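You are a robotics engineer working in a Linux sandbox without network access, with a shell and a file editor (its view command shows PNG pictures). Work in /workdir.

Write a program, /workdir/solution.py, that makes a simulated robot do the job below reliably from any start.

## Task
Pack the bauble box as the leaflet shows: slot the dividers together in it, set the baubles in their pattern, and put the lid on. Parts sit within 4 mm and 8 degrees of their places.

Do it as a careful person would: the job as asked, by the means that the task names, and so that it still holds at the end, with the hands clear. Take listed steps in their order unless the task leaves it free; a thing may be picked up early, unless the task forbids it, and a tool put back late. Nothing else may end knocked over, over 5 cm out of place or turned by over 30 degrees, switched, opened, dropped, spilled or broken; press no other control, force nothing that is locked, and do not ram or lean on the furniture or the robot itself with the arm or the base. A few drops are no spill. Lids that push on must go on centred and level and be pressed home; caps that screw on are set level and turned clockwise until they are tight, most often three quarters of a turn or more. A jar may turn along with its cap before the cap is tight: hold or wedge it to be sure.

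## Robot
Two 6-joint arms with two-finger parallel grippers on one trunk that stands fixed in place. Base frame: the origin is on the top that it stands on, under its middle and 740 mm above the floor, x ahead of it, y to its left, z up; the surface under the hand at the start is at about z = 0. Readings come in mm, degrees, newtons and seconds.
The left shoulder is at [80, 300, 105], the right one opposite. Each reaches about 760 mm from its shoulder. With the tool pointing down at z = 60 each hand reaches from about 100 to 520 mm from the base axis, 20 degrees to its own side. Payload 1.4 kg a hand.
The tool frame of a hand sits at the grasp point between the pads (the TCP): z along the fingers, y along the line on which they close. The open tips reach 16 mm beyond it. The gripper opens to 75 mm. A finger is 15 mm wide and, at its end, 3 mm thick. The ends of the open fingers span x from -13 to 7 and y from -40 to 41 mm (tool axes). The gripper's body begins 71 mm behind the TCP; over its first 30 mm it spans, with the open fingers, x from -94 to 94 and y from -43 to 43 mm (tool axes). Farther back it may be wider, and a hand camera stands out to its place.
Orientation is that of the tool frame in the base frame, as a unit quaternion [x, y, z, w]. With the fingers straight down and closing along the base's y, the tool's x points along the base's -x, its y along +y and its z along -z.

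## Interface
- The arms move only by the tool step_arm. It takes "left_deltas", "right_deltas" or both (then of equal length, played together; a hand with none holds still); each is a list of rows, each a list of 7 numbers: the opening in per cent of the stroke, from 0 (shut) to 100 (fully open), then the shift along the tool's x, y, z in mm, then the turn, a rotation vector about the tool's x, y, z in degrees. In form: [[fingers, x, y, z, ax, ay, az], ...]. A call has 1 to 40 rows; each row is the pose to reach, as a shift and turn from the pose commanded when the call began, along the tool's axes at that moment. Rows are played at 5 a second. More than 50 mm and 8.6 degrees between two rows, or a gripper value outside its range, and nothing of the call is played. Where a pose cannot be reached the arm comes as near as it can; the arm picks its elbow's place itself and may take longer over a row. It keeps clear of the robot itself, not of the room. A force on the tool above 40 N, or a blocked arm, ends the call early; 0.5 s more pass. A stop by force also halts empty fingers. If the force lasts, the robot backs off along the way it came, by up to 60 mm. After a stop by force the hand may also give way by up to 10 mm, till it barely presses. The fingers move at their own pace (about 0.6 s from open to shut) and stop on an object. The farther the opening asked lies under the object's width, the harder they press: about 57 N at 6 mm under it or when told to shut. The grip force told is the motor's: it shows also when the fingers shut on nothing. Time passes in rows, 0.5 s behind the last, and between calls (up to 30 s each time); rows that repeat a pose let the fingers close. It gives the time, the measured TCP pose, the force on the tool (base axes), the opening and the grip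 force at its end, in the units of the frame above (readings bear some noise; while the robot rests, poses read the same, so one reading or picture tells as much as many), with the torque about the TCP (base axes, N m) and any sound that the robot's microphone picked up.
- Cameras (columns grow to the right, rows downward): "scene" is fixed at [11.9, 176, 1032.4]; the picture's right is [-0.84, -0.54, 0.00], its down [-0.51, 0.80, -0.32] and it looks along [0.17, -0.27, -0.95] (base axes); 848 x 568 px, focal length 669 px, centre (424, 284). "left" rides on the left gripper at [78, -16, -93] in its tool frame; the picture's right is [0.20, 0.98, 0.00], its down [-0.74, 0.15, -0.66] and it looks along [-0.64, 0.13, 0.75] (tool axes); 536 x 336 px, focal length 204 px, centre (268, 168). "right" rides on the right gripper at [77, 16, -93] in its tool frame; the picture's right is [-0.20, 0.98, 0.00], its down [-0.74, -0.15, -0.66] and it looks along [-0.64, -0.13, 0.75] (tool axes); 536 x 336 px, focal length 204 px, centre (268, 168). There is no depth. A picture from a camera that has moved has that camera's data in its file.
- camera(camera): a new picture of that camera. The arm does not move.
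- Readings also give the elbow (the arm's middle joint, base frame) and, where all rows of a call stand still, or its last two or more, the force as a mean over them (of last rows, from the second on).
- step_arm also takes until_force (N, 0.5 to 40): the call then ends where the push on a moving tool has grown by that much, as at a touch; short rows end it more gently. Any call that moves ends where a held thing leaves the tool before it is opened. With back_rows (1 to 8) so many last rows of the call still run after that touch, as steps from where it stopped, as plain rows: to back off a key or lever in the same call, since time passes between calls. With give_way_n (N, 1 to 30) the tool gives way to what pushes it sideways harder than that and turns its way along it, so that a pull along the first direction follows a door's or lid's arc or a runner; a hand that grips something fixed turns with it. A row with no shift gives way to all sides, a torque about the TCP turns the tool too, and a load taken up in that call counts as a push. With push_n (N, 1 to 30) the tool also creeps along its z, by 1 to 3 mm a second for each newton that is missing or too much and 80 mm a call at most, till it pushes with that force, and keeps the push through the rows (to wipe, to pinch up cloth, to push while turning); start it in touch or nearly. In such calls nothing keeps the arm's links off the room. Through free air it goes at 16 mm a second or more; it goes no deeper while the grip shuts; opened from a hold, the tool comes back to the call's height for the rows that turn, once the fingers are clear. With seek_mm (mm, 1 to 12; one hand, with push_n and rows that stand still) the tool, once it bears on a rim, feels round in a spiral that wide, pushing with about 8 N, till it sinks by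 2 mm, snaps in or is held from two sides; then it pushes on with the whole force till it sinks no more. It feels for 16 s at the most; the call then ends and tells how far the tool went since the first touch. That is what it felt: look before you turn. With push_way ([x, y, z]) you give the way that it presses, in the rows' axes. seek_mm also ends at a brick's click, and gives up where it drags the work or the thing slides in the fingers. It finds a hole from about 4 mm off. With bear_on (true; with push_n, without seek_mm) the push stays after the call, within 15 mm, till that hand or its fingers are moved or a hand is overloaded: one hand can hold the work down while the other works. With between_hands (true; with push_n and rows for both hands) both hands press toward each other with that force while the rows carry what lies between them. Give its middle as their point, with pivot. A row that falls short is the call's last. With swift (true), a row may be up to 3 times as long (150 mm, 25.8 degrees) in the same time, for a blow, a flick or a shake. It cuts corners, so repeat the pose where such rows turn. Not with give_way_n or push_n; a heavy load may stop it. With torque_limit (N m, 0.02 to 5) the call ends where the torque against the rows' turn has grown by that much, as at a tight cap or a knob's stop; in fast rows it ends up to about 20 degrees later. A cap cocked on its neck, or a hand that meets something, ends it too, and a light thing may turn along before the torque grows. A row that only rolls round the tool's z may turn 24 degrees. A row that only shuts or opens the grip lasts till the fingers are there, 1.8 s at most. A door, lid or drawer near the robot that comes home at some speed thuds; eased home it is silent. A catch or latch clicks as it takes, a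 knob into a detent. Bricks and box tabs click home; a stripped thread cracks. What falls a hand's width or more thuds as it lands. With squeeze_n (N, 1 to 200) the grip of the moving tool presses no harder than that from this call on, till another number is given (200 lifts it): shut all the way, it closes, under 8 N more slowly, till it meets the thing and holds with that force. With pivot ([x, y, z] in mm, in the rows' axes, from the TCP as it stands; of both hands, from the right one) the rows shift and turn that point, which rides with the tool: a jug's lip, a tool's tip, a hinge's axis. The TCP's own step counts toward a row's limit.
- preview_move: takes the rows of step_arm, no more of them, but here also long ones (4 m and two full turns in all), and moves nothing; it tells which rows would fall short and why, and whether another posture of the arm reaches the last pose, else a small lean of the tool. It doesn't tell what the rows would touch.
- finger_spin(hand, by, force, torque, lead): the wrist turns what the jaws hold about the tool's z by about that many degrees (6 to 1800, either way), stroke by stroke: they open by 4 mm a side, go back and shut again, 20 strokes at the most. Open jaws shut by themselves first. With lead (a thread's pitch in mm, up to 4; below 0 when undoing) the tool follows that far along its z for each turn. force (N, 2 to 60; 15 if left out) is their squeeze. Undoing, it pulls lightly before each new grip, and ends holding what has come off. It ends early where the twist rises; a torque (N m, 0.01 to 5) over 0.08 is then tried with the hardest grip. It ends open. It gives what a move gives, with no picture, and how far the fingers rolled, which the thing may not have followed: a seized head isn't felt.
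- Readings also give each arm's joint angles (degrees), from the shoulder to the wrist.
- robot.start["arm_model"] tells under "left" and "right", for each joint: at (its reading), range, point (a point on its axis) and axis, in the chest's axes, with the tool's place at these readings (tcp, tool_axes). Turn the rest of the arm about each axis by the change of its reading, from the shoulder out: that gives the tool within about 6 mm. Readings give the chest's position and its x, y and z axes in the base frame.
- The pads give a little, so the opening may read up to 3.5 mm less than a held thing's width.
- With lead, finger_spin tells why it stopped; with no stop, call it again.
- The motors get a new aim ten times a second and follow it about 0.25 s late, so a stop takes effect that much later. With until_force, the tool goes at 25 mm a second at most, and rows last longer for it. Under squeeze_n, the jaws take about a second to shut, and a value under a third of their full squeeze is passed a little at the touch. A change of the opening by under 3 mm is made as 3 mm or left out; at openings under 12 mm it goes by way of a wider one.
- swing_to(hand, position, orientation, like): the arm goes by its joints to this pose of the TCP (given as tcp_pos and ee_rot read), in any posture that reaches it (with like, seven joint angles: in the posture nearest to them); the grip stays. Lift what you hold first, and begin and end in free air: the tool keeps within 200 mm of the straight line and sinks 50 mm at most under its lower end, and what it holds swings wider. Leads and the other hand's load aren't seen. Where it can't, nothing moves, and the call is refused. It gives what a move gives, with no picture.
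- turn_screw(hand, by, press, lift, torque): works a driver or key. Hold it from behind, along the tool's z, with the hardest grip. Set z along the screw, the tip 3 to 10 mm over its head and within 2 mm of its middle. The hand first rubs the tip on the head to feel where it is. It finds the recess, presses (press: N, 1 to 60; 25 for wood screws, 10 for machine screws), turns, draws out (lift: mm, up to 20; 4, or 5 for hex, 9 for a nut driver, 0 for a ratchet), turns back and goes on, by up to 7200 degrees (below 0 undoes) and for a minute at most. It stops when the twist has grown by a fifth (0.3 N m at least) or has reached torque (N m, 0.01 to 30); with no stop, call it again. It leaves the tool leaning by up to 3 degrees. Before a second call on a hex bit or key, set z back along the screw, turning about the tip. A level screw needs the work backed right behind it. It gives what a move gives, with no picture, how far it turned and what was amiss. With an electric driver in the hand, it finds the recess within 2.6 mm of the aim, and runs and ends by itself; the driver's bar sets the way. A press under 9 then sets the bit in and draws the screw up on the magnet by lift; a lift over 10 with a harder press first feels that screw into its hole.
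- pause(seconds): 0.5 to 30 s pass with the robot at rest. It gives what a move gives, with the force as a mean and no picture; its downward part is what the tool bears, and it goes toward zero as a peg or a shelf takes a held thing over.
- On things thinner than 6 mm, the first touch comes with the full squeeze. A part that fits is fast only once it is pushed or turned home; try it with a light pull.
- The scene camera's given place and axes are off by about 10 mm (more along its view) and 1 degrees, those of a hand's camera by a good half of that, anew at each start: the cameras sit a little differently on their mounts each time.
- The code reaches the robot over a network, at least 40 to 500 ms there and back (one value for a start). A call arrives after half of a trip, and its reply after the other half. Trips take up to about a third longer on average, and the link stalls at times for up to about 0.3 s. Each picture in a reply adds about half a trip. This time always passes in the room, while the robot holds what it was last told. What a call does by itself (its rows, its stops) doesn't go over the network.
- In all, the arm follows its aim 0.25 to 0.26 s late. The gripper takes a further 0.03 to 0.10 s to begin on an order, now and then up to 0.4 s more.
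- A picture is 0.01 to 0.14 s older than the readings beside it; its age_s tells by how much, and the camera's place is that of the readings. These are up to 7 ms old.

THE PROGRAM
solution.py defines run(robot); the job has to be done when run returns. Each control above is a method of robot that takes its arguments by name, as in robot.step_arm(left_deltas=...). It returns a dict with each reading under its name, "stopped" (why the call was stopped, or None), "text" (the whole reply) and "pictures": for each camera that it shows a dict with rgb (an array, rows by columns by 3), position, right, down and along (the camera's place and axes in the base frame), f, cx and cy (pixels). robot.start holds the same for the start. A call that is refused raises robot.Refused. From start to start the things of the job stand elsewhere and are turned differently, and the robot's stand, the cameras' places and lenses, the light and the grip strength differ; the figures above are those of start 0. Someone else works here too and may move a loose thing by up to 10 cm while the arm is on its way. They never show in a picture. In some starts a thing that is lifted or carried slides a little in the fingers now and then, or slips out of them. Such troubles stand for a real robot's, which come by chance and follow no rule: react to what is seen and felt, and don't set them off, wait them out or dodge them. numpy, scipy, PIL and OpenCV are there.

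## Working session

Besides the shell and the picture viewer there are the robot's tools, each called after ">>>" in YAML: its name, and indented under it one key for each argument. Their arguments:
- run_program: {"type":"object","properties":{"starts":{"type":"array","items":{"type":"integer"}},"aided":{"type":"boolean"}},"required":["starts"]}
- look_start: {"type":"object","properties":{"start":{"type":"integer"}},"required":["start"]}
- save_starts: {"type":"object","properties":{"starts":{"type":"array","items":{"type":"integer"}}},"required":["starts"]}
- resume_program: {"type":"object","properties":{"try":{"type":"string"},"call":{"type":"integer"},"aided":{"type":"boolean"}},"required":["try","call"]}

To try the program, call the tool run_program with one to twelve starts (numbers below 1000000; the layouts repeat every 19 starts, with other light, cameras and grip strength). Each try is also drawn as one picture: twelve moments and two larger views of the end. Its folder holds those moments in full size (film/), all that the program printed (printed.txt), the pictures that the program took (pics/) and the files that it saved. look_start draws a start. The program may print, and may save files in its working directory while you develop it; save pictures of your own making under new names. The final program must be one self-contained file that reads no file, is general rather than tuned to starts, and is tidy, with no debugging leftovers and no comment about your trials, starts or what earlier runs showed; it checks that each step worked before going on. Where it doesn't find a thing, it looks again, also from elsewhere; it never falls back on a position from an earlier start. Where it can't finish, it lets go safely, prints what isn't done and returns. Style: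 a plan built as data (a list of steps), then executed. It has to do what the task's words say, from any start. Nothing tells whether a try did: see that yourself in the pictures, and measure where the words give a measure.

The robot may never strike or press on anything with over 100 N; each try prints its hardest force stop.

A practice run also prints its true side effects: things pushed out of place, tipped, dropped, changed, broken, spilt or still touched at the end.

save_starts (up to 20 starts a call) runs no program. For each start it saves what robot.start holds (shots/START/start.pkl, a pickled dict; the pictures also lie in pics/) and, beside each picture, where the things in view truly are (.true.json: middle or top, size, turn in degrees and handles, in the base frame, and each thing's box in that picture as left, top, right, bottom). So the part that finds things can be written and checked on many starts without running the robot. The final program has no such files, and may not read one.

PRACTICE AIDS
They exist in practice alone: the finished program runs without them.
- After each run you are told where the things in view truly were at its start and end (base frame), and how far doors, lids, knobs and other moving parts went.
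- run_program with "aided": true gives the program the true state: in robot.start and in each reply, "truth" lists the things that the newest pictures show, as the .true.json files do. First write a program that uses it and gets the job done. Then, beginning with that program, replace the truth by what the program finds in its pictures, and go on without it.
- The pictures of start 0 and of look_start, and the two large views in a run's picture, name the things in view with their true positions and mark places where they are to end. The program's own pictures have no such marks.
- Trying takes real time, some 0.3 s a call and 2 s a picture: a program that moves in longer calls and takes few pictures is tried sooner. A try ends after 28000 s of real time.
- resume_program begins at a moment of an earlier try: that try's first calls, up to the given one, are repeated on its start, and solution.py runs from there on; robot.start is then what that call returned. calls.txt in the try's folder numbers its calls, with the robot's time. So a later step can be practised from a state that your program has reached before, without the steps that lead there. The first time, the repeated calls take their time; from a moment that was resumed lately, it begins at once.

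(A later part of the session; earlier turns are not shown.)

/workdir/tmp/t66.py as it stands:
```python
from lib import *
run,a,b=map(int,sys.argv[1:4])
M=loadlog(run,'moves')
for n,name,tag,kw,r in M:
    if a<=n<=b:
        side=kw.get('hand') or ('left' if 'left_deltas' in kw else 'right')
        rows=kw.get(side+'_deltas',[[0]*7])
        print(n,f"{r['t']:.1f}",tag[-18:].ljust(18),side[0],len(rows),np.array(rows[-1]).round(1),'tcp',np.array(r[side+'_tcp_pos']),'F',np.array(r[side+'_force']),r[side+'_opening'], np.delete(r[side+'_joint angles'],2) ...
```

>>> run_program:
  starts: [38,39,40,41,42,43,44,45,46,47,48,49]
  aided: true

```text
start 38: the program ran to its end; ended at 605 s after 436 calls; force stops 0; side effects: none; picture: runs/027_start38/film.png
truly, at the start (base frame, mm): bauble box middle [242.0, -104.0, 27.0], turned 54.0 degrees; red divider middle [421.0, 176.0, 26.0], turned -87.0 degrees; red divider middle [469.0, 178.0, 26.0], turned -87.0 degrees; green divider middle [419.0, -330.0, 26.0], turned -91.0 degrees; green divider middle [467.0, -331.0, 26.0], turned -91.0 degrees; silver bauble middle [171.0, -332.0, 21.0], turned 88.0 degrees; gold bauble middle [131.0, -252.0, 21.0], turned -92.0 degrees; gold bauble middle [182.0, -399.0, 21.0], turned -113.0 degrees; gold bauble middle [360.0, -393.0, 33.0], turned -91.0 degrees; gold bauble middle [301.0, -264.0, 33.0], turned -91.0 degrees; red bauble middle [299.0, -328.0, 33.0], turned -91.0 degrees; red bauble middle [363.0, -265.0, 33.0], turned -91.0 degrees; red bauble middle [298.0, -392.0, 33.0], turned -91.0 degrees; red bauble middle [361.0, -329.0, 33.0], turned -91.0 degrees; window lid middle [267.0, 188.0, 37.0], turned -67.0 degrees; parts board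 middle [347.0, -329.0, 8.0], turned -91.0 degrees
truly, at the end (base frame, mm): bauble box middle [238.0, -103.0, 27.0], turned 54.0 degrees; red divider middle [257.0, -116.0, 24.0], turned -126.0 degrees; red divider middle [219.0, -90.0, 24.0], turned -126.0 degrees; green divider middle [224.0, -122.0, 24.0], turned -35.0 degrees; green divider middle [251.0, -85.0, 24.0], turned -34.0 degrees; silver bauble middle [237.0, -103.0, 25.0], turned 172.0 degrees; gold bauble middle [200.0, -76.0, 25.0], turned -97.0 degrees; gold bauble middle [210.0, -142.0, 25.0], turned -9.0 degrees; gold bauble middle [275.0, -133.0, 25.0], turned -28.0 degrees; gold bauble middle [265.0, -66.0, 25.0], turned -57.0 degrees; red bauble middle [172.0, -113.0, 25.0], turned -30.0 degrees; red bauble middle [227.0, -37.0, 25.0], turned -47.0 degrees; red bauble middle [302.0, -94.0, 25.0], turned -28.0 degrees; red bauble middle [249.0, -170.0, 25.0], turned -57.0 degrees; window lid middle [237.0, -104.0, 58.0], turned -126.0 degrees; parts board middle [347.0, -329.0, 8.0], turned -91.0 degrees
gold bauble at the fourth side: the gold bauble at the fourth side doesn't sit right
The box is packed.
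end t 604.7 pics 104

start 39: the program ran to its end; ended at 771 s after 411 calls; force stops 0; side effects: none; picture: runs/027_start39/film.png
truly, at the start (base frame, mm): bauble box middle [302.0, 149.0, 27.0], turned -137.0 degrees; red divider middle [402.0, 393.0, 26.0], turned -90.0 degrees; red divider middle [450.0, 392.0, 26.0], turned -90.0 degrees; green divider middle [417.0, -105.0, 26.0], turned -92.0 degrees; green divider middle [465.0, -107.0, 26.0], turned -92.0 degrees; silver bauble middle [233.0, -162.0, 33.0], turned -92.0 degrees; gold bauble middle [169.0, -42.0, 21.0], turned -23.0 degrees; gold bauble middle [135.0, -190.0, 21.0], turned -173.0 degrees; gold bauble middle [357.0, -167.0, 33.0], turned -92.0 degrees; gold bauble middle [300.0, -36.0, 33.0], turned -92.0 degrees; red bauble middle [297.0, -100.0, 33.0], turned -92.0 degrees; red bauble middle [362.0, -39.0, 33.0], turned -92.0 degrees; red bauble middle [295.0, -164.0, 33.0], turned -92.0 degrees; red bauble middle [359.0, -103.0, 33.0], turned -92.0 degrees; window lid middle [272.0, 457.0, 37.0], turned -36.0 degrees; parts board middle [330.0, 393.0, 8.0], turned -90.0 degrees
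truly, at the end (base frame, mm): bauble box middle [299.0, 150.0, 27.0], turned -137.0 degrees; red divider middle [314.0, 132.0, 24.0], turned -138.0 degrees; red divider middle [283.0, 166.0, 24.0], turned -138.0 degrees; green divider middle [282.0, 134.0, 24.0], turned -48.0 degrees; green divider middle [316.0, 165.0, 24.0], turned -48.0 degrees; silver bauble middle [298.0, 149.0, 25.0], turned -60.0 degrees; gold bauble middle [267.0, 184.0, 25.0], turned 19.0 degrees; gold bauble middle [331.0, 116.0, 25.0], turned -151.0 degrees; gold bauble middle [265.0, 119.0, 25.0], turned -49.0 degrees; gold bauble middle [334.0, 181.0, 25.0], turned -71.0 degrees; red bauble middle [233.0, 152.0, 25.0], turned -72.0 degrees; red bauble middle [300.0, 217.0, 25.0], turned -59.0 degrees; red bauble middle [367.0, 148.0, 25.0], turned -61.0 degrees; red bauble middle [297.0, 85.0, 25.0], turned -71.0 degrees; window lid middle [298.0, 150.0, 58.0], turned -138.0 degrees; parts board middle [330.0, 393.0, 8.0], turned -90.0 degrees
red bauble in the fourth corner: the red bauble in the fourth corner doesn't sit right
The box is packed.
end t 770.4 pics 99

start 40: the program ran to its end; ended at 699 s after 455 calls; force stops 0; side effects: none; picture: runs/027_start40/film.png
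truly, at the start (base frame, mm): bauble box middle [325.0, 198.0, 27.0], turned -97.0 degrees; red divider middle [415.0, 497.0, 26.0], turned -91.0 degrees; red divider middle [463.0, 496.0, 26.0], turned -91.0 degrees; green divider middle [418.0, -50.0, 26.0], turned -87.0 degrees; green divider middle [466.0, -47.0, 26.0], turned -87.0 degrees; silver bauble middle [155.0, -77.0, 21.0], turned -117.0 degrees; gold bauble middle [142.0, 0.0, 21.0], turned -52.0 degrees; gold bauble middle [154.0, 93.0, 21.0], turned -5.0 degrees; gold bauble middle [364.0, -117.0, 33.0], turned -87.0 degrees; gold bauble middle [294.0, 7.0, 33.0], turned -87.0 degrees; red bauble middle [298.0, -57.0, 33.0], turned -87.0 degrees; red bauble middle [433.0, 104.0, 17.0], turned -90.0 degrees; red bauble middle [302.0, -121.0, 33.0], turned -87.0 degrees; red bauble middle [360.0, -53.0, 33.0], turned -87.0 degrees; window lid middle [276.0, 543.0, 37.0], turned 51.0 degrees; box leaflet middle [613.0, 208.0, 133.0], turned -89.0 degrees
truly, at the end (base frame, mm): bauble box middle [325.0, 194.0, 27.0], turned -96.0 degrees; red divider middle [348.0, 192.0, 24.0], turned -97.0 degrees; red divider middle [302.0, 197.0, 24.0], turned -97.0 degrees; green divider middle [322.0, 171.0, 24.0], turned -7.0 degrees; green divider middle [328.0, 217.0, 24.0], turned -7.0 degrees; silver bauble middle [325.0, 195.0, 25.0], turned -63.0 degrees; gold bauble middle [321.0, 147.0, 25.0], turned -8.0 degrees; gold bauble middle [331.0, 241.0, 25.0], turned 35.0 degrees; gold bauble middle [372.0, 189.0, 25.0], turned -55.0 degrees; gold bauble middle [277.0, 200.0, 25.0], turned -64.0 degrees; red bauble middle [272.0, 154.0, 25.0], turned -64.0 degrees; red bauble middle [283.0, 246.0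, 25.0], turned 87.0 degrees; red bauble middle [376.0, 235.0, 25.0], turned -43.0 degrees; red bauble middle [365.0, 143.0, 25.0], turned -64.0 degrees; window lid middle [325.0, 195.0, 58.0], turned -7.0 degrees; parts board middle [343.0, 498.0, 8.0], turned -91.0 degrees
The box is packed.
end t 698.8 pics 108

start 41: the program ran to its end; ended at 726 s after 494 calls; force stops 0; side effects: none; picture: runs/027_start41/film.png
truly, at the start (base frame, mm): bauble box middle [392.0, 55.0, 27.0], turned -60.0 degrees; red divider middle [395.0, 301.0, 26.0], turned -92.0 degrees; red divider middle [443.0, 300.0, 26.0], turned -92.0 degrees; green divider middle [432.0, -168.0, 26.0], turned -89.0 degrees; green divider middle [480.0, -167.0, 26.0], turned -89.0 degrees; silver bauble middle [152.0, -143.0, 21.0], turned 68.0 degrees; gold bauble middle [140.0, -64.0, 21.0], turned 49.0 degrees; gold bauble middle [139.0, -242.0, 21.0], turned 15.0 degrees; gold bauble middle [375.0, -233.0, 33.0], turned -89.0 degrees; gold bauble middle [311.0, -106.0, 33.0], turned -89.0 degrees; red bauble middle [312.0, -170.0, 33.0], turned -89.0 degrees; red bauble middle [373.0, -105.0, 33.0], turned -89.0 degrees; red bauble middle [313.0, -234.0, 33.0], turned -89.0 degrees; red bauble middle [459.0, -322.0, 17.0], turned -148.0 degrees; window lid middle [277.0, 398.0, 37.0], turned -132.0 degrees; parts board middle [323.0, 303.0, 8.0], turned -92.0 degrees
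truly, at the end (base frame, mm): bauble box middle [391.0, 57.0, 27.0], turned -60.0 degrees; red divider middle [412.0, 68.0, 24.0], turned -60.0 degrees; red divider middle [372.0, 45.0, 24.0], turned -60.0 degrees; green divider middle [403.0, 37.0, 24.0], turned -150.0 degrees; green divider middle [380.0, 77.0, 24.0], turned -150.0 degrees; silver bauble middle [390.0, 57.0, 25.0], turned 108.0 degrees; gold bauble middle [349.0, 32.0, 25.0], turned 81.0 degrees; gold bauble middle [431.0, 78.0, 25.0], turned 136.0 degrees; gold bauble middle [416.0, 18.0, 25.0], turned -54.0 degrees; gold bauble middle [368.0, 99.0, 25.0], turned -84.0 degrees; red bauble middle [374.0, -6.0, 25.0], turned -80.0 degrees; red bauble middle [327.0, 73.0, 25.0], turned -69.0 degrees; red bauble middle [456.0, 42.0, 25.0], turned -56.0 degrees; red bauble middle [407.0, 120.0, 25.0], turned -76.0 degrees; window lid middle [390.0, 57.0, 58.0], turned -150.0 degrees; parts board middle [323.0, 303.0, 8.0], turned -92.0 degrees
The box is packed.
end t 725.6 pics 110

start 42: the program ran to its end; ended at 787 s after 453 calls; force stops 0; side effects: none; picture: runs/027_start42/film.png
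truly, at the start (base frame, mm): bauble box middle [340.0, 195.0, 27.0], turned -63.0 degrees; red divider middle [430.0, 467.0, 26.0], turned -89.0 degrees; red divider middle [478.0, 467.0, 26.0], turned -89.0 degrees; green divider middle [421.0, -56.0, 26.0], turned -90.0 degrees; green divider middle [469.0, -56.0, 26.0], turned -90.0 degrees; silver bauble middle [144.0, 10.0, 21.0], turned 8.0 degrees; gold bauble middle [167.0, -87.0, 21.0], turned 53.0 degrees; gold bauble middle [167.0, 71.0, 21.0], turned -47.0 degrees; gold bauble middle [363.0, -121.0, 33.0], turned -90.0 degrees; gold bauble middle [301.0, 7.0, 33.0], turned -90.0 degrees; red bauble middle [423.0, 108.0, 17.0], turned 90.0 degrees; red bauble middle [363.0, 7.0, 33.0], turned -90.0 degrees; red bauble middle [301.0, -121.0, 33.0], turned -90.0 degrees; red bauble middle [363.0, -57.0, 33.0], turned -90.0 degrees; window lid middle [274.0, 470.0, 37.0], turned -176.0 degrees; parts board middle [358.0, 466.0, 8.0], turned -89.0 degrees
truly, at the end (base frame, mm): bauble box middle [338.0, 195.0, 27.0], turned -63.0 degrees; red divider middle [358.0, 205.0, 24.0], turned 117.0 degrees; red divider middle [317.0, 184.0, 24.0], turned 117.0 degrees; green divider middle [348.0, 174.0, 24.0], turned 27.0 degrees; green divider middle [327.0, 215.0, 24.0], turned 26.0 degrees; silver bauble middle [337.0, 194.0, 25.0], turned 57.0 degrees; gold bauble middle [379.0, 215.0, 25.0], turned 113.0 degrees; gold bauble middle [316.0, 237.0, 25.0], turned -1.0 degrees; gold bauble middle [359.0, 151.0, 25.0], turned -74.0 degrees; gold bauble middle [295.0, 173.0, 25.0], turned -64.0 degrees; red bauble middle [274.0, 215.0, 25.0], turned -141.0 degrees; red bauble middle [316.0, 131.0, 25.0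], turned -92.0 degrees; red bauble middle [358.0, 257.0, 25.0], turned -33.0 degrees; red bauble middle [399.0, 174.0, 25.0], turned -68.0 degrees; window lid middle [338.0, 194.0, 58.0], turned 117.0 degrees; parts board middle [358.0, 466.0, 8.0], turned -89.0 degrees
The box is packed.
end t 787.3 pics 108

start 43: the program ran to its end; ended at 676 s after 474 calls; force stops 0; side effects: none; picture: runs/027_start43/film.png
truly, at the start (base frame, mm): bauble box middle [352.0, 47.0, 27.0], turned 83.0 degrees; red divider middle [416.0, 294.0, 26.0], turned -91.0 degrees; red divider middle [464.0, 293.0, 26.0], turned -91.0 degrees; green divider middle [412.0, -220.0, 26.0], turned -90.0 degrees; green divider middle [460.0, -220.0, 26.0], turned -90.0 degrees; silver bauble middle [135.0, -336.0, 17.0], turned -61.0 degrees; gold bauble middle [164.0, -188.0, 21.0], turned 59.0 degrees; gold bauble middle [230.0, -220.0, 33.0], turned -90.0 degrees; gold bauble middle [354.0, -284.0, 33.0], turned -90.0 degrees; gold bauble middle [292.0, -156.0, 33.0], turned -90.0 degrees; red bauble middle [292.0, -220.0, 33.0], turned -90.0 degrees; red bauble middle [354.0, -156.0, 33.0], turned -90.0 degrees; red bauble middle [292.0, -284.0, 33.0], turned -90.0 degrees; red bauble middle [354.0, -220.0, 33.0], turned -90.0 degrees; window lid middle [267.0, 263.0, 37.0], turned 86.0 degrees; parts board middle [344.0, 296.0, 8.0], turned -91.0 degrees
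truly, at the end (base frame, mm): bauble box middle [349.0, 45.0, 27.0], turned 85.0 degrees; red divider middle [372.0, 42.0, 24.0], turned -96.0 degrees; red divider middle [326.0, 46.0, 24.0], turned -96.0 degrees; green divider middle [346.0, 21.0, 24.0], turned 175.0 degrees; green divider middle [352.0, 67.0, 24.0], turned 174.0 degrees; silver bauble middle [351.0, 45.0, 25.0], turned 48.0 degrees; gold bauble middle [303.0, 49.0, 25.0], turned 97.0 degrees; gold bauble middle [345.0, -1.0, 25.0], turned -66.0 degrees; gold bauble middle [396.0, 40.0, 25.0], turned -45.0 degrees; gold bauble middle [353.0, 91.0, 25.0], turned -66.0 degrees; red bauble middle [298.0, 2.0, 25.0], turned -65.0 degrees; red bauble middle [307.0, 96.0, 25.0], turned -45.0 degrees; red bauble middle [402.0, 88.0, 25.0], turned -45.0 degrees; red bauble middle [392.0, -5.0, 25.0], turned -51.0 degrees; window lid middle [349.0, 44.0, 58.0], turned 85.0 degrees; parts board middle [343.0, 295.0, 8.0], turned -91.0 degrees
The box is packed.
end t 676.2 pics 111

start 44: the program ran to its end; ended at 628 s after 447 calls; force stops 0; side effects: none; picture: runs/027_start44/film.png
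truly, at the start (base frame, mm): bauble box middle [308.0, 183.0, 27.0], turned 79.0 degrees; red divider middle [423.0, 467.0, 26.0], turned -86.0 degrees; red divider middle [470.0, 470.0, 26.0], turned -86.0 degrees; green divider middle [412.0, -20.0, 26.0], turned -90.0 degrees; green divider middle [460.0, -20.0, 26.0], turned -90.0 degrees; silver bauble middle [142.0, -9.0, 21.0], turned -45.0 degrees; gold bauble middle [147.0, -98.0, 21.0], turned -6.0 degrees; gold bauble middle [153.0, 56.0, 21.0], turned -10.0 degrees; gold bauble middle [302.0, -172.0, 17.0], turned -180.0 degrees; gold bauble middle [292.0, 44.0, 33.0], turned -90.0 degrees; red bauble middle [292.0, -20.0, 33.0], turned -90.0 degrees; red bauble middle [354.0, 44.0, 33.0], turned -90.0 degrees; red bauble middle [292.0, -84.0, 33.0], turned -90.0 degrees; red bauble middle [354.0, -20.0, 33.0], turned -90.0 degrees; window lid middle [309.0, 369.0, 37.0], turned -83.0 degrees; parts board middle [351.0, 461.0, 8.0], turned -86.0 degrees
truly, at the end (base frame, mm): bauble box middle [307.0, 184.0, 27.0], turned 79.0 degrees; red divider middle [329.0, 180.0, 24.0], turned -101.0 degrees; red divider middle [284.0, 189.0, 24.0], turned -101.0 degrees; green divider middle [302.0, 161.0, 24.0], turned -11.0 degrees; green divider middle [312.0, 207.0, 24.0], turned -11.0 degrees; silver bauble middle [307.0, 183.0, 25.0], turned 5.0 degrees; gold bauble middle [300.0, 136.0, 25.0], turned 44.0 degrees; gold bauble middle [261.0, 192.0, 25.0], turned 29.0 degrees; gold bauble middle [353.0, 175.0, 25.0], turned 11.0 degrees; gold bauble middle [316.0, 230.0, 25.0], turned -55.0 degrees; red bauble middle [251.0, 148.0, 25.0], turned -81.0 degrees; red bauble middle [268.0, 239.0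, 25.0], turned -70.0 degrees; red bauble middle [360.0, 222.0, 25.0], turned -41.0 degrees; red bauble middle [342.0, 130.0, 25.0], turned -72.0 degrees; window lid middle [307.0, 183.0, 58.0], turned -101.0 degrees; parts board middle [351.0, 461.0, 8.0], turned -86.0 degrees
The box is packed.
end t 628.1 pics 104

start 45: the program ran to its end; ended at 1428 s after 925 calls; force stops 0; side effects: none; picture: runs/027_start45/film.png
truly, at the start (base frame, mm): bauble box middle [317.0, 126.0, 27.0], turned -9.0 degrees; red divider middle [417.0, 384.0, 26.0], turned -93.0 degrees; red divider middle [465.0, 381.0, 26.0], turned -93.0 degrees; green divider middle [412.0, -120.0, 26.0], turned -90.0 degrees; green divider middle [460.0, -120.0, 26.0], turned -90.0 degrees; gold bauble middle [137.0, -165.0, 21.0], turned 84.0 degrees; gold bauble middle [169.0, -57.0, 21.0], turned 126.0 degrees; gold bauble middle [354.0, -184.0, 33.0], turned -90.0 degrees; gold bauble middle [292.0, -56.0, 33.0], turned -90.0 degrees; red bauble middle [446.0, -264.0, 18.0], turned -180.0 degrees; red bauble middle [292.0, -184.0, 33.0], turned -90.0 degrees; red bauble middle [354.0, -120.0, 33.0], turned -90.0 degrees; window lid middle [261.0, 338.0, 37.0], turned 110.0 degrees; parts board middle [345.0, 388.0, 8.0], turned -93.0 degrees; parts board middle [340.0, -120.0, 8.0], turned -90.0 degrees; box leaflet middle [613.0, 136.0, 133.0], turned -90.0 degrees
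truly, at the end (base frame, mm): bauble box middle [411.0, 119.0, 27.0], turned -9.0 degrees; red divider middle [414.0, 142.0, 24.0], turned 171.0 degrees; red divider middle [408.0, 97.0, 24.0], turned 171.0 degrees; green divider middle [388.0, 123.0, 24.0], turned -97.0 degrees; green divider middle [433.0, 116.0, 24.0], turned -98.0 degrees; silver bauble middle [413.0, 119.0, 25.0], turned -160.0 degrees; gold bauble middle [419.0, 165.0, 25.0], turned -175.0 degrees; gold bauble middle [457.0, 112.0, 25.0], turned 168.0 degrees; gold bauble middle [405.0, 74.0, 25.0], turned -78.0 degrees; gold bauble middle [364.0, 127.0, 25.0], turned -58.0 degrees; red bauble middle [373.0, 174.0, 25.0], turned -159.0 degrees; red bauble middle [449.0, 65.0, 25.0], turned -14.0 degrees; red bauble middle [464.0, 159.0, 25.0], turned -49.0 degrees; red bauble middle [356.0, 77.0, 25.0], turned -60.0 degrees; window lid middle [410.0, 119.0, 58.0], turned 81.0 degrees; parts board middle [345.0, 388.0, 8.0], turned -93.0 degrees
silver bauble in the middle: the fingers missed the silver bauble
silver bauble in the middle: the fingers missed the silver bauble
silver bauble in the middle: the fingers don't get down to the silver bauble
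gold bauble at the second side: the fingers missed the gold bauble
gold bauble at the third side: the gold bauble doesn't lie as it did
red bauble in the first corner: the red bauble in the first corner doesn't sit right
red bauble in the first corner: the red bauble in the first corner doesn't sit right
red bauble in the second corner: the red bauble doesn't lie as it did
red bauble in the second corner: the fingers missed the red bauble
red bauble in the second corner: the fingers don't get down to the red bauble
red bauble in the fourth corner: the fingers missed the red bauble
red bauble in the fourth corner: no hand can take the red bauble to its place
red bauble in the fourth corner: the red bauble doesn't lie as it did
red bauble in the fourth corner: the red bauble doesn't lie as it did
pink lid on the box: the red bauble in the second corner doesn't sit right
The box is packed.
end t 1428.1 pics 202

start 46: the program ran to its end; ended at 733 s after 474 calls; force stops 0; side effects: none; picture: runs/027_start46/film.png
truly, at the start (base frame, mm): bauble box middle [350.0, 145.0, 27.0], turned -93.0 degrees; red divider middle [407.0, 364.0, 26.0], turned -93.0 degrees; red divider middle [455.0, 361.0, 26.0], turned -93.0 degrees; green divider middle [412.0, -120.0, 26.0], turned -90.0 degrees; green divider middle [460.0, -120.0, 26.0], turned -90.0 degrees; silver bauble middle [164.0, -152.0, 21.0], turned -4.0 degrees; gold bauble middle [135.0, -7.0, 21.0], turned -165.0 degrees; gold bauble middle [166.0, -81.0, 21.0], turned -167.0 degrees; gold bauble middle [354.0, -184.0, 33.0], turned -90.0 degrees; gold bauble middle [292.0, -56.0, 33.0], turned -90.0 degrees; red bauble middle [292.0, -120.0, 33.0], turned -90.0 degrees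; red bauble middle [354.0, -56.0, 33.0], turned -90.0 degrees; red bauble middle [292.0, -184.0, 33.0], turned -90.0 degrees; red bauble middle [354.0, -120.0, 33.0], turned -90.0 degrees; window lid middle [267.0, 396.0, 37.0], turned -150.0 degrees; parts board middle [335.0, 368.0, 8.0], turned -93.0 degrees
truly, at the end (base frame, mm): bauble box middle [349.0, 145.0, 27.0], turned -94.0 degrees; red divider middle [372.0, 144.0, 24.0], turned 86.0 degrees; red divider middle [326.0, 147.0, 24.0], turned 86.0 degrees; green divider middle [347.0, 123.0, 24.0], turned -3.0 degrees; green divider middle [351.0, 169.0, 24.0], turned -3.0 degrees; silver bauble middle [349.0, 146.0, 25.0], turned 63.0 degrees; gold bauble middle [302.0, 148.0, 25.0], turned -127.0 degrees; gold bauble middle [346.0, 98.0, 25.0], turned -127.0 degrees; gold bauble middle [397.0, 143.0, 25.0], turned -53.0 degrees; gold bauble middle [352.0, 192.0, 25.0], turned -55.0 degrees; red bauble middle [300.0, 101.0, 25.0], turned -75.0 degrees; red bauble middle [304.0, 195.0, 25.0], turned -65.0 degrees; red bauble middle [397.0, 191.0, 25.0], turned -44.0 degrees; red bauble middle [392.0, 95.0, 25.0], turned -82.0 degrees; window lid middle [349.0, 145.0, 58.0], turned 176.0 degrees; parts board middle [335.0, 368.0, 8.0], turned -93.0 degrees
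red bauble in the third corner: the red bauble in the third corner doesn't sit right
red bauble in the fourth corner: the red bauble in the fourth corner doesn't sit right
The box is packed.
end t 732.7 pics 119

start 47: the program ran to its end; ended at 887 s after 491 calls; force stops 0; side effects: none; picture: runs/027_start47/film.png
truly, at the start (base frame, mm): bauble box middle [277.0, 138.0, 27.0], turned 124.0 degrees; red divider middle [415.0, 405.0, 26.0], turned -78.0 degrees; red divider middle [462.0, 415.0, 26.0], turned -78.0 degrees; green divider middle [418.0, -111.0, 26.0], turned -90.0 degrees; green divider middle [466.0, -111.0, 26.0], turned -90.0 degrees; silver bauble middle [132.0, -198.0, 21.0], turned -92.0 degrees; gold bauble middle [158.0, -131.0, 21.0], turned 3.0 degrees; gold bauble middle [137.0, -58.0, 21.0], turned 165.0 degrees; gold bauble middle [406.0, -264.0, 17.0], turned 95.0 degrees; gold bauble middle [297.0, -48.0, 33.0], turned -90.0 degrees; red bauble middle [298.0, -112.0, 33.0], turned -90.0 degrees; red bauble middle [359.0, -48.0, 33.0], turned -90.0 degrees; red bauble middle [298.0, -176.0, 33.0], turned -90.0 degrees; red bauble middle [360.0, -112.0, 33.0], turned -90.0 degrees; window lid middle [282.0, 474.0, 37.0], turned 161.0 degrees; parts board middle [345.0, 391.0, 8.0], turned -78.0 degrees
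truly, at the end (base frame, mm): bauble box middle [274.0, 138.0, 27.0], turned 124.0 degrees; red divider middle [293.0, 151.0, 24.0], turned 124.0 degrees; red divider middle [255.0, 125.0, 24.0], turned 123.0 degrees; green divider middle [286.0, 119.0, 24.0], turned -146.0 degrees; green divider middle [261.0, 157.0, 24.0], turned -147.0 degrees; silver bauble middle [275.0, 138.0, 25.0], turned 5.0 degrees; gold bauble middle [301.0, 98.0, 25.0], turned 42.0 degrees; gold bauble middle [235.0, 112.0, 25.0], turned -163.0 degrees; gold bauble middle [313.0, 165.0, 25.0], turned 86.0 degrees; gold bauble middle [249.0, 177.0, 25.0], turned -67.0 degrees; red bauble middle [259.0, 72.0, 25.0], turned -69.0 degrees; red bauble middle [208.0, 153.0, 25.0], turned -88.0 degrees; red bauble middle [288.0, 203.0, 25.0], turned -57.0 degrees; red bauble middle [337.0, 127.0, 25.0], turned -87.0 degrees; window lid middle [275.0, 137.0, 58.0], turned 124.0 degrees; parts board middle [345.0, 391.0, 8.0], turned -78.0 degrees
red bauble in the third corner: the red bauble in the third corner doesn't sit right
The box is packed.
end t 887.2 pics 109

start 48: the program ran to its end; ended at 727 s after 466 calls; force stops 0; side effects: none; picture: runs/027_start48/film.png
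truly, at the start (base frame, mm): bauble box middle [291.0, 159.0, 27.0], turned 156.0 degrees; red divider middle [363.0, 397.0, 26.0], turned -84.0 degrees; red divider middle [411.0, 402.0, 26.0], turned -84.0 degrees; green divider middle [362.0, -120.0, 26.0], turned -90.0 degrees; green divider middle [410.0, -120.0, 26.0], turned -90.0 degrees; silver bauble middle [116.0, -158.0, 21.0], turned 53.0 degrees; gold bauble middle [180.0, -56.0, 33.0], turned -90.0 degrees; gold bauble middle [113.0, -43.0, 21.0], turned 131.0 degrees; gold bauble middle [242.0, -56.0, 33.0], turned -90.0 degrees; red bauble middle [403.0, -276.0, 17.0], turned -142.0 degrees; red bauble middle [354.0, 29.0, 18.0], turned -90.0 degrees; red bauble middle [242.0, -184.0, 33.0], turned -90.0 degrees; red bauble middle [304.0, -120.0, 33.0], turned -90.0 degrees; window lid middle [240.0, 384.0, 37.0], turned -84.0 degrees; parts board middle [291.0, 389.0, 8.0], turned -84.0 degrees; box leaflet middle [559.0, 151.0, 133.0], turned -90.0 degrees
truly, at the end (base frame, mm): bauble box middle [290.0, 157.0, 27.0], turned 156.0 degrees; red divider middle [299.0, 178.0, 24.0], turned 156.0 degrees; red divider middle [280.0, 136.0, 24.0], turned 156.0 degrees; green divider middle [311.0, 148.0, 24.0], turned -114.0 degrees; green divider middle [269.0, 167.0, 24.0], turned -114.0 degrees; silver bauble middle [289.0, 157.0, 25.0], turned 120.0 degrees; gold bauble middle [271.0, 113.0, 25.0], turned -63.0 degrees; gold bauble middle [332.0, 137.0, 25.0], turned 177.0 degrees; gold bauble middle [309.0, 199.0, 25.0], turned -56.0 degrees; gold bauble middle [247.0, 177.0, 25.0], turned -64.0 degrees; red bauble middle [265.0, 218.0, 25.0], turned -46.0 degrees; red bauble middle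 [313.0, 95.0, 25.0], turned -94.0 degrees; red bauble middle [351.0, 180.0, 25.0], turned -44.0 degrees; red bauble middle [228.0, 134.0, 25.0], turned -67.0 degrees; window lid middle [289.0, 157.0, 58.0], turned -114.0 degrees; parts board middle [291.0, 389.0, 8.0], turned -84.0 degrees
The box is packed.
end t 727.0 pics 113

start 49: the program ran to its end; ended at 828 s after 586 calls; force stops 0; side effects: none; picture: runs/027_start49/film.png
truly, at the start (base frame, mm): bauble box middle [261.0, 35.0, 27.0], turned 75.0 degrees; red divider middle [402.0, 289.0, 26.0], turned -100.0 degrees; red divider middle [449.0, 280.0, 26.0], turned -100.0 degrees; green divider middle [412.0, -220.0, 26.0], turned -90.0 degrees; green divider middle [460.0, -220.0, 26.0], turned -90.0 degrees; silver bauble middle [142.0, -327.0, 21.0], turned -100.0 degrees; gold bauble middle [230.0, -156.0, 33.0], turned -90.0 degrees; gold bauble middle [156.0, -201.0, 21.0], turned -38.0 degrees; gold bauble middle [354.0, -284.0, 33.0], turned -90.0 degrees; gold bauble middle [292.0, -156.0, 33.0], turned -90.0 degrees; red bauble middle [292.0, -220.0, 33.0], turned -90.0 degrees; red bauble middle [449.0, -61.0, 17.0], turned -162.0 degrees; red bauble middle [292.0, -284.0, 33.0], turned -90.0 degrees; red bauble middle [394.0, -387.0, 17.0], turned -127.0 degrees; window lid middle [288.0, 366.0, 37.0], turned 113.0 degrees; parts board middle [331.0, 301.0, 8.0], turned -100.0 degrees
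truly, at the end (base frame, mm): bauble box middle [261.0, 35.0, 27.0], turned 76.0 degrees; red divider middle [283.0, 29.0, 24.0], turned 76.0 degrees; red divider middle [239.0, 40.0, 24.0], turned 76.0 degrees; green divider middle [255.0, 13.0, 24.0], turned -14.0 degrees; green divider middle [266.0, 57.0, 24.0], turned -14.0 degrees; silver bauble middle [261.0, 35.0, 25.0], turned -12.0 degrees; gold bauble middle [215.0, 47.0, 25.0], turned -65.0 degrees; gold bauble middle [250.0, -12.0, 25.0], turned -1.0 degrees; gold bauble middle [306.0, 25.0, 25.0], turned -34.0 degrees; gold bauble middle [272.0, 81.0, 25.0], turned -55.0 degrees; red bauble middle [204.0, 1.0, 25.0], turned -44.0 degrees; red bauble middle [228.0, 93.0, 25.0], turned -22.0 degrees; red bauble middle [295.0, -23.0, 25.0], turned -41.0 degrees; red bauble middle [316.0, 67.0, 25.0], turned -51.0 degrees; window lid middle [261.0, 35.0, 58.0], turned 76.0 degrees; parts board middle [334.0, 300.0, 8.0], turned -99.0 degrees
The box is packed.
end t 828.4 pics 136
```

```bash
cd /workdir; ls runs/027_start45; cat tmp/ren.sh; for s in 38 39 45 46 47; do echo == $s; grep -E "PRINT|!|STEP.*EXC|sits False|roll_back" runs/027_start$s/dev.txt; done
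```

```text
calls.txt
dev.txt
film
film.png
log.pkl
moves.pkl
pics
printed.txt
solution.py
state152.pkl
state251.pkl
state265.pkl
state329.pkl
state364.pkl
state450.pkl
state502.pkl
state552.pkl
state566.pkl
state579.pkl
state682.pkl
state782.pkl
state788.pkl
state794.pkl
state842.pkl
state925.pkl
#!/bin/bash
# ./ren.sh 021 : links runs/021_startS as runs/21SS (number 21SS) for loadlog
for d in /workdir/runs/$1_start*; do s=${d##*start}; ln -sfn $d /workdir/runs/$((10#$1))$(printf %02d $((s%100)))_l; done
== 38
 395.6 #274 p66   sits False 29 ev 5.0 SLOT| est-true [ 2.  -4.6 -1. ] tilt 0/19
 395.6 #274 p66 STEP gold bauble at the fourth side EXC
 395.6 #274 p66 PRINT gold bauble at the fourth side: the gold bauble at the fourth side doesn't sit right
 414.6 #285 p68   roll_back None
 604.7 #436 p104 PRINT The box is packed.
== 39
 660.7 #352 p81   sits False 30 ev 5.9 SLOT| est-true [-4.6  0.7 -1. ] tilt 0/17
 660.7 #352 p81 STEP red bauble in the fourth corner EXC
 660.7 #352 p81 PRINT red bauble in the fourth corner: the red bauble in the fourth corner doesn't sit right
 685.9 #363 p83   roll_back None
 770.4 #411 p99 PRINT The box is packed.
== 45
 246.6 #152 p36 STEP silver bauble in the middle EXC
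 246.6 #152 p36 PRINT silver bauble in the middle: the fingers missed the silver bauble
 408.0 #251 p58 STEP silver bauble in the middle EXC
 408.0 #251 p58 PRINT silver bauble in the middle: the fingers missed the silver bauble
 433.7 #265 p60 STEP silver bauble in the middle EXC
 433.7 #265 p60 PRINT silver bauble in the middle: the fingers don't get down to the silver bauble
 529.3 #329 p72 STEP gold bauble at the second side EXC
 529.3 #329 p72 PRINT gold bauble at the second side: the fingers missed the gold bauble
 583.8 #364 p79 STEP gold bauble at the third side EXC
 583.8 #364 p79 PRINT gold bauble at the third side: the gold bauble doesn't lie as it did
 709.5 #450 p97   sits False 1 ev 5.2 SLOT| est-true [-6.1 -4.   0. ] tilt 0/21
 709.5 #450 p97 STEP red bauble in the first corner EXC
 709.5 #450 p97 PRINT red bauble in the first corner: the red bauble in the first corner doesn't sit right
 736.0 #464 p101   roll_back None
 750.6 #474 p103   roll_back None
 766.3 #485 p105   roll_back None
 783.4 #496 p107   roll_back None
 791.4 #502 p110   sits False 48 ev 3.3 SLOT| est-true [-6.8 -5.1  0. ] tilt 0/28
 791.4 #502 p110 STEP red bauble in the first corner EXC
 791.4 #502 p110 PRINT red bauble in the first corner: the red bauble in the first corner doesn't sit right
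 815.0 #517 p112   roll_back None
 874.8 #552 p121 STEP red bauble in the second corner EXC
 874.8 #552 p121 PRINT red bauble in the second corner: the red bauble doesn't lie as it did
 900.0 #566 p123 STEP red bauble in the second corner EXC
 900.0 #566 p123 PRINT red bauble in the second corner: the fingers missed the red bauble
 923.8 #579 p125 STEP red bauble in the second corner EXC
 923.8 #579 p125 PRINT red bauble in the second corner: the fingers don't get down to the red bauble
1086.0 #682 p144 STEP red bauble in the fourth corner EXC
1086.0 #682 p144 PRINT red bauble in the fourth corner: the fingers missed the red bauble
1225.8 #782 p163 STEP red bauble in the fourth corner EXC
1225.8 #782 p163 PRINT red bauble in the fourth corner: no hand can take the red bauble to its place
1241.0 #788 p165 STEP red bauble in the fourth corner EXC
1241.0 #788 p165 PRINT red bauble in the fourth corner: the red bauble doesn't lie as it did
1256.5 #794 p167 STEP red bauble in the fourth corner EXC
1256.5 #794 p167 PRINT red bauble in the fourth corner: the red bauble doesn't lie as it did
1317.1 #842 p181   sits False 10 ev 8.8 SLOT| est-true [-3.9  0.2  0. ] tilt 0/0
1317.1 #842 p181 STEP pink lid on the box EXC
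1317.1 #842 p181 PRINT pink lid on the box: the red bauble in the second corner doesn't sit right
1428.1 #925 p202 PRINT The box is packed.
== 46
 580.0 #367 p88   sits False 10 ev 9.6 SLOT| est-true [ 2.6 -2.2  0. ] tilt 0/0
 580.0 #367 p88 STEP red bauble in the third corner EXC
 580.0 #367 p88 PRINT red bauble in the third corner: the red bauble in the third corner doesn't sit right
 654.7 #418 p101   sits False 25 ev 6.1 SLOT| est-true [-2.8 -1.4 -1. ] tilt 0/16
 654.7 #418 p101 STEP red bauble in the fourth corner EXC
 654.7 #418 p101 PRINT red bauble in the fourth corner: the red bauble in the fourth corner doesn't sit right
 675.3 #430 p103   roll_back None
 732.7 #474 p119 PRINT The box is packed.
== 47
 738.1 #409 p86   sits False 29 ev 2.6 SLOT| est-true [-1.8  3.3 -1. ] tilt 0/17
 738.1 #409 p86 STEP red bauble in the third corner EXC
 738.1 #409 p86 PRINT red bauble in the third corner: the red bauble in the third corner doesn't sit right
 768.5 #422 p88   roll_back None
 887.2 #491 p109 PRINT The box is packed.
```

View /workdir/runs/027_start45/film.png

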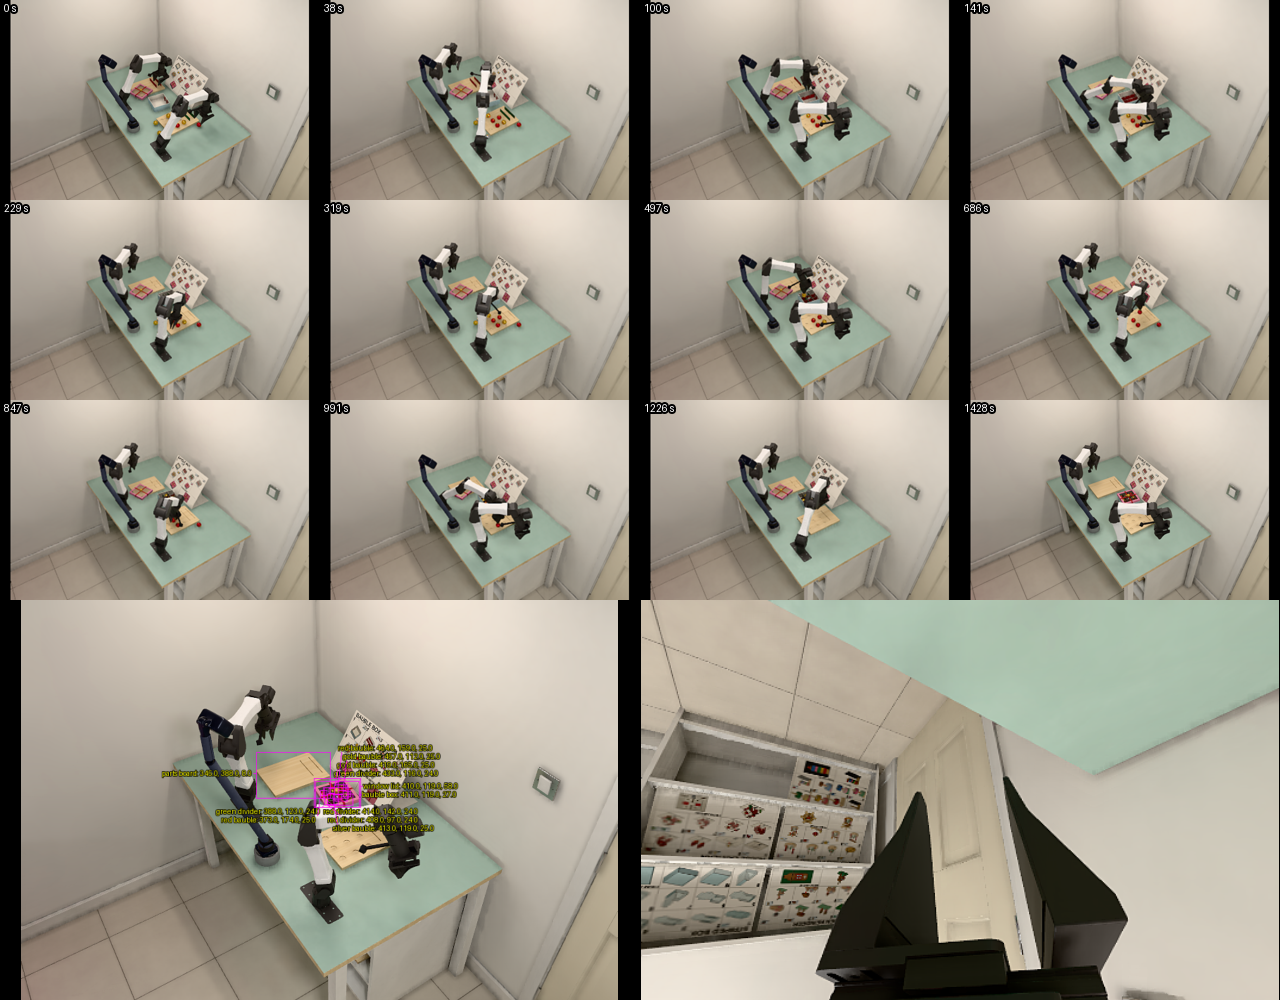

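```bash
cd /workdir; tmp/ren.sh 027; cat runs/027_start38/printed.txt | tail -5; ls runs/027_start38/film runs/027_start38/pics | head -30; awk '$1>370 && $1<420' runs/027_start38/dev.txt; cd tmp; python3 t66.py 2738 262 276
```

```text
gold bauble at the fourth side: the gold bauble at the fourth side doesn't sit right
The box is packed.
end t 604.7 pics 104
runs/027_start38/film:
00_0s.png
01_24s.png
02_60s.png
03_91s.png
04_118s.png
05_155s.png
06_193s.png
07_242s.png
08_299s.png
09_396s.png
10_491s.png
11_605s.png

runs/027_start38/pics:
000_left.json
000_left.png
000_right.json
000_right.png
000_scene.json
000_scene.png
006_left.json
006_left.png
008_left.json
008_left.png
011_left.json
011_left.png
013_left.json
013_left.png
017_right.json
 372.5 #255 p61      down [-0.  -0.2 -0.2]
 375.0 #259 p62     held open 8.1 [ 6.9 -0.  34.6] | est-true [0.1 0.1 0.6] tilt 0/1 
 377.1 #260 p62   pick None right the gold bauble cost 0 rel 20 open 8.1 [-16.2   1.9 104.1  55.5  91.7   3.4]
 379.7 #262 p63     held open 8.1 [ 7.  -0.1 35. ] | est-true [-0.1 -0.5  0.9] tilt 1/2 
 379.7 #262 p63   over True [ 37.7  -7.5 113.2  55.8  90.1   4.2]
 384.0 #265 p63      down [-0.1 -0.4 -0.3]
 395.6 #274 p66   sits False 29 ev 5.0 SLOT| est-true [ 2.  -4.6 -1. ] tilt 0/19
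 395.6 #274 p66 STEP gold bauble at the fourth side EXC
 395.6 #274 p66 PRINT gold bauble at the fourth side: the gold bauble at the fourth side doesn't sit right
 399.4 #275 p66   recover None
 402.1 #277 p67     refit True [ 275.8 -129.7   20.8] | est-true [ 1.4 -2.1 -2.6] tilt 31/19 raw 31 ev 2.70 1.00 0.53 0.88
 402.1 #277 p67   inspect the gold bauble True [ 275.8 -129.7   20.8] | est-true [ 1.4 -2.1 -2.6] tilt 31/19
 406.0 #279 p68     refit False [ 275.8 -129.7   20.8] | est-true [ 1.4 -2.1 -2.6] tilt 31/19 raw 31 ev 2.70 0.43 0.85 0.45
 409.0 #281 p68       line come_down z 53 miss [3.9 1.6 5.7] [ 0.4 -0.9 -0.1] F [-0.9, 0.1, 6.1]
 410.5 #283 p68      down [4.  2.3 5.6]
 414.6 #285 p68   roll_back None
 418.2 #287 p69     refit True [ 275.7 -132.8   22.6] | est-true [0.7 0.2 0.6] tilt 0/0 raw 4 ev 2.41 1.00 0.57 0.82
 418.2 #287 p69   inspect the gold bauble True [ 275.7 -132.8   22.6] | est-true [0.7 0.2 0.6] tilt 0/0
263 381.3 do/come_down       r 4 [ 0.   2.8 -6.2 19.7  0.9 -0.8  0.1] tcp [ 275.3 -137.1   99.1] F [0.2 0.1 1.7] 8.1 
264 382.9 do/come_down       r 5 [ 0.  11.5  3.1 30.2 -0.5  0.   0.4] tcp [ 275.4 -137.1   66.7] F [-1.8 -0.1  1.2] 8.1 
265 384.0 do/come_down       r 3 [ 0.   3.5 -0.1  9.3  0.3 -0.  -0.6] tcp [ 274.3 -137.8   56.9] F [-0.8  0.2  3.8] 8.1 
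266 385.3 do                 r 1 [ 0.  -2.4  0.4 -3.4 -0.2 -0.3  0.2] tcp [ 274.4 -138.    57.1] F [ 0.1  0.3 -0.7] 7.6 
267 386.1 do                 r 1 [24.  -0.  -0.2 -0.2 -0.1  0.  -0.1] tcp [ 274.4 -137.9   57.1] F [0.6 1.2 0.3] 17.6 
268 387.5 do                 r 4 [ 24.  -11.5  -1.5 -28.5  -0.1  -0.6   0. ] tcp [ 275.6 -137.7   81.9] F [-1.   0.1 -2.7] 17.6 
269 390.4 do/sits            r 11 [ 24.   -5.7 -32.4 -11.8  -0.   38.5  56.5] tcp [ 295.8 -163.9  101.3] F [-6.9 -1.6 -2.2] 17.6 
271 392.7 do/sits            r 7 [ 24.  -14.3  13.6   9.    4.6 -20.5 -21.1] tcp [ 309.  -155.3   90.4] F [-2.8 -2.7 -1.1] 17.6 
273 395.6 do/sits            r 10 [ 24.   -4.1  43.1  -6.7  -0.7  -0.5 -59.7] tcp [ 314.  -114.4   94.6] F [-4.3 -3.7 -2.1] 17.6 
275 399.4 recover            r 15 [  24.   341.6 -119.2 -103.4   22.3  -18.2   98.5] tcp [ 246.5 -466.4  204.3] F [ 3.8 -1.7  3.9] 17.6 
276 402.1 do/inspect         r 10 [ 24.  189.  266.4  17.1  -1.   45.5 -20.8] tcp [ 295.3 -160.5   98.3] F [-5.5 -3.4 -1.8] 17.6 
```

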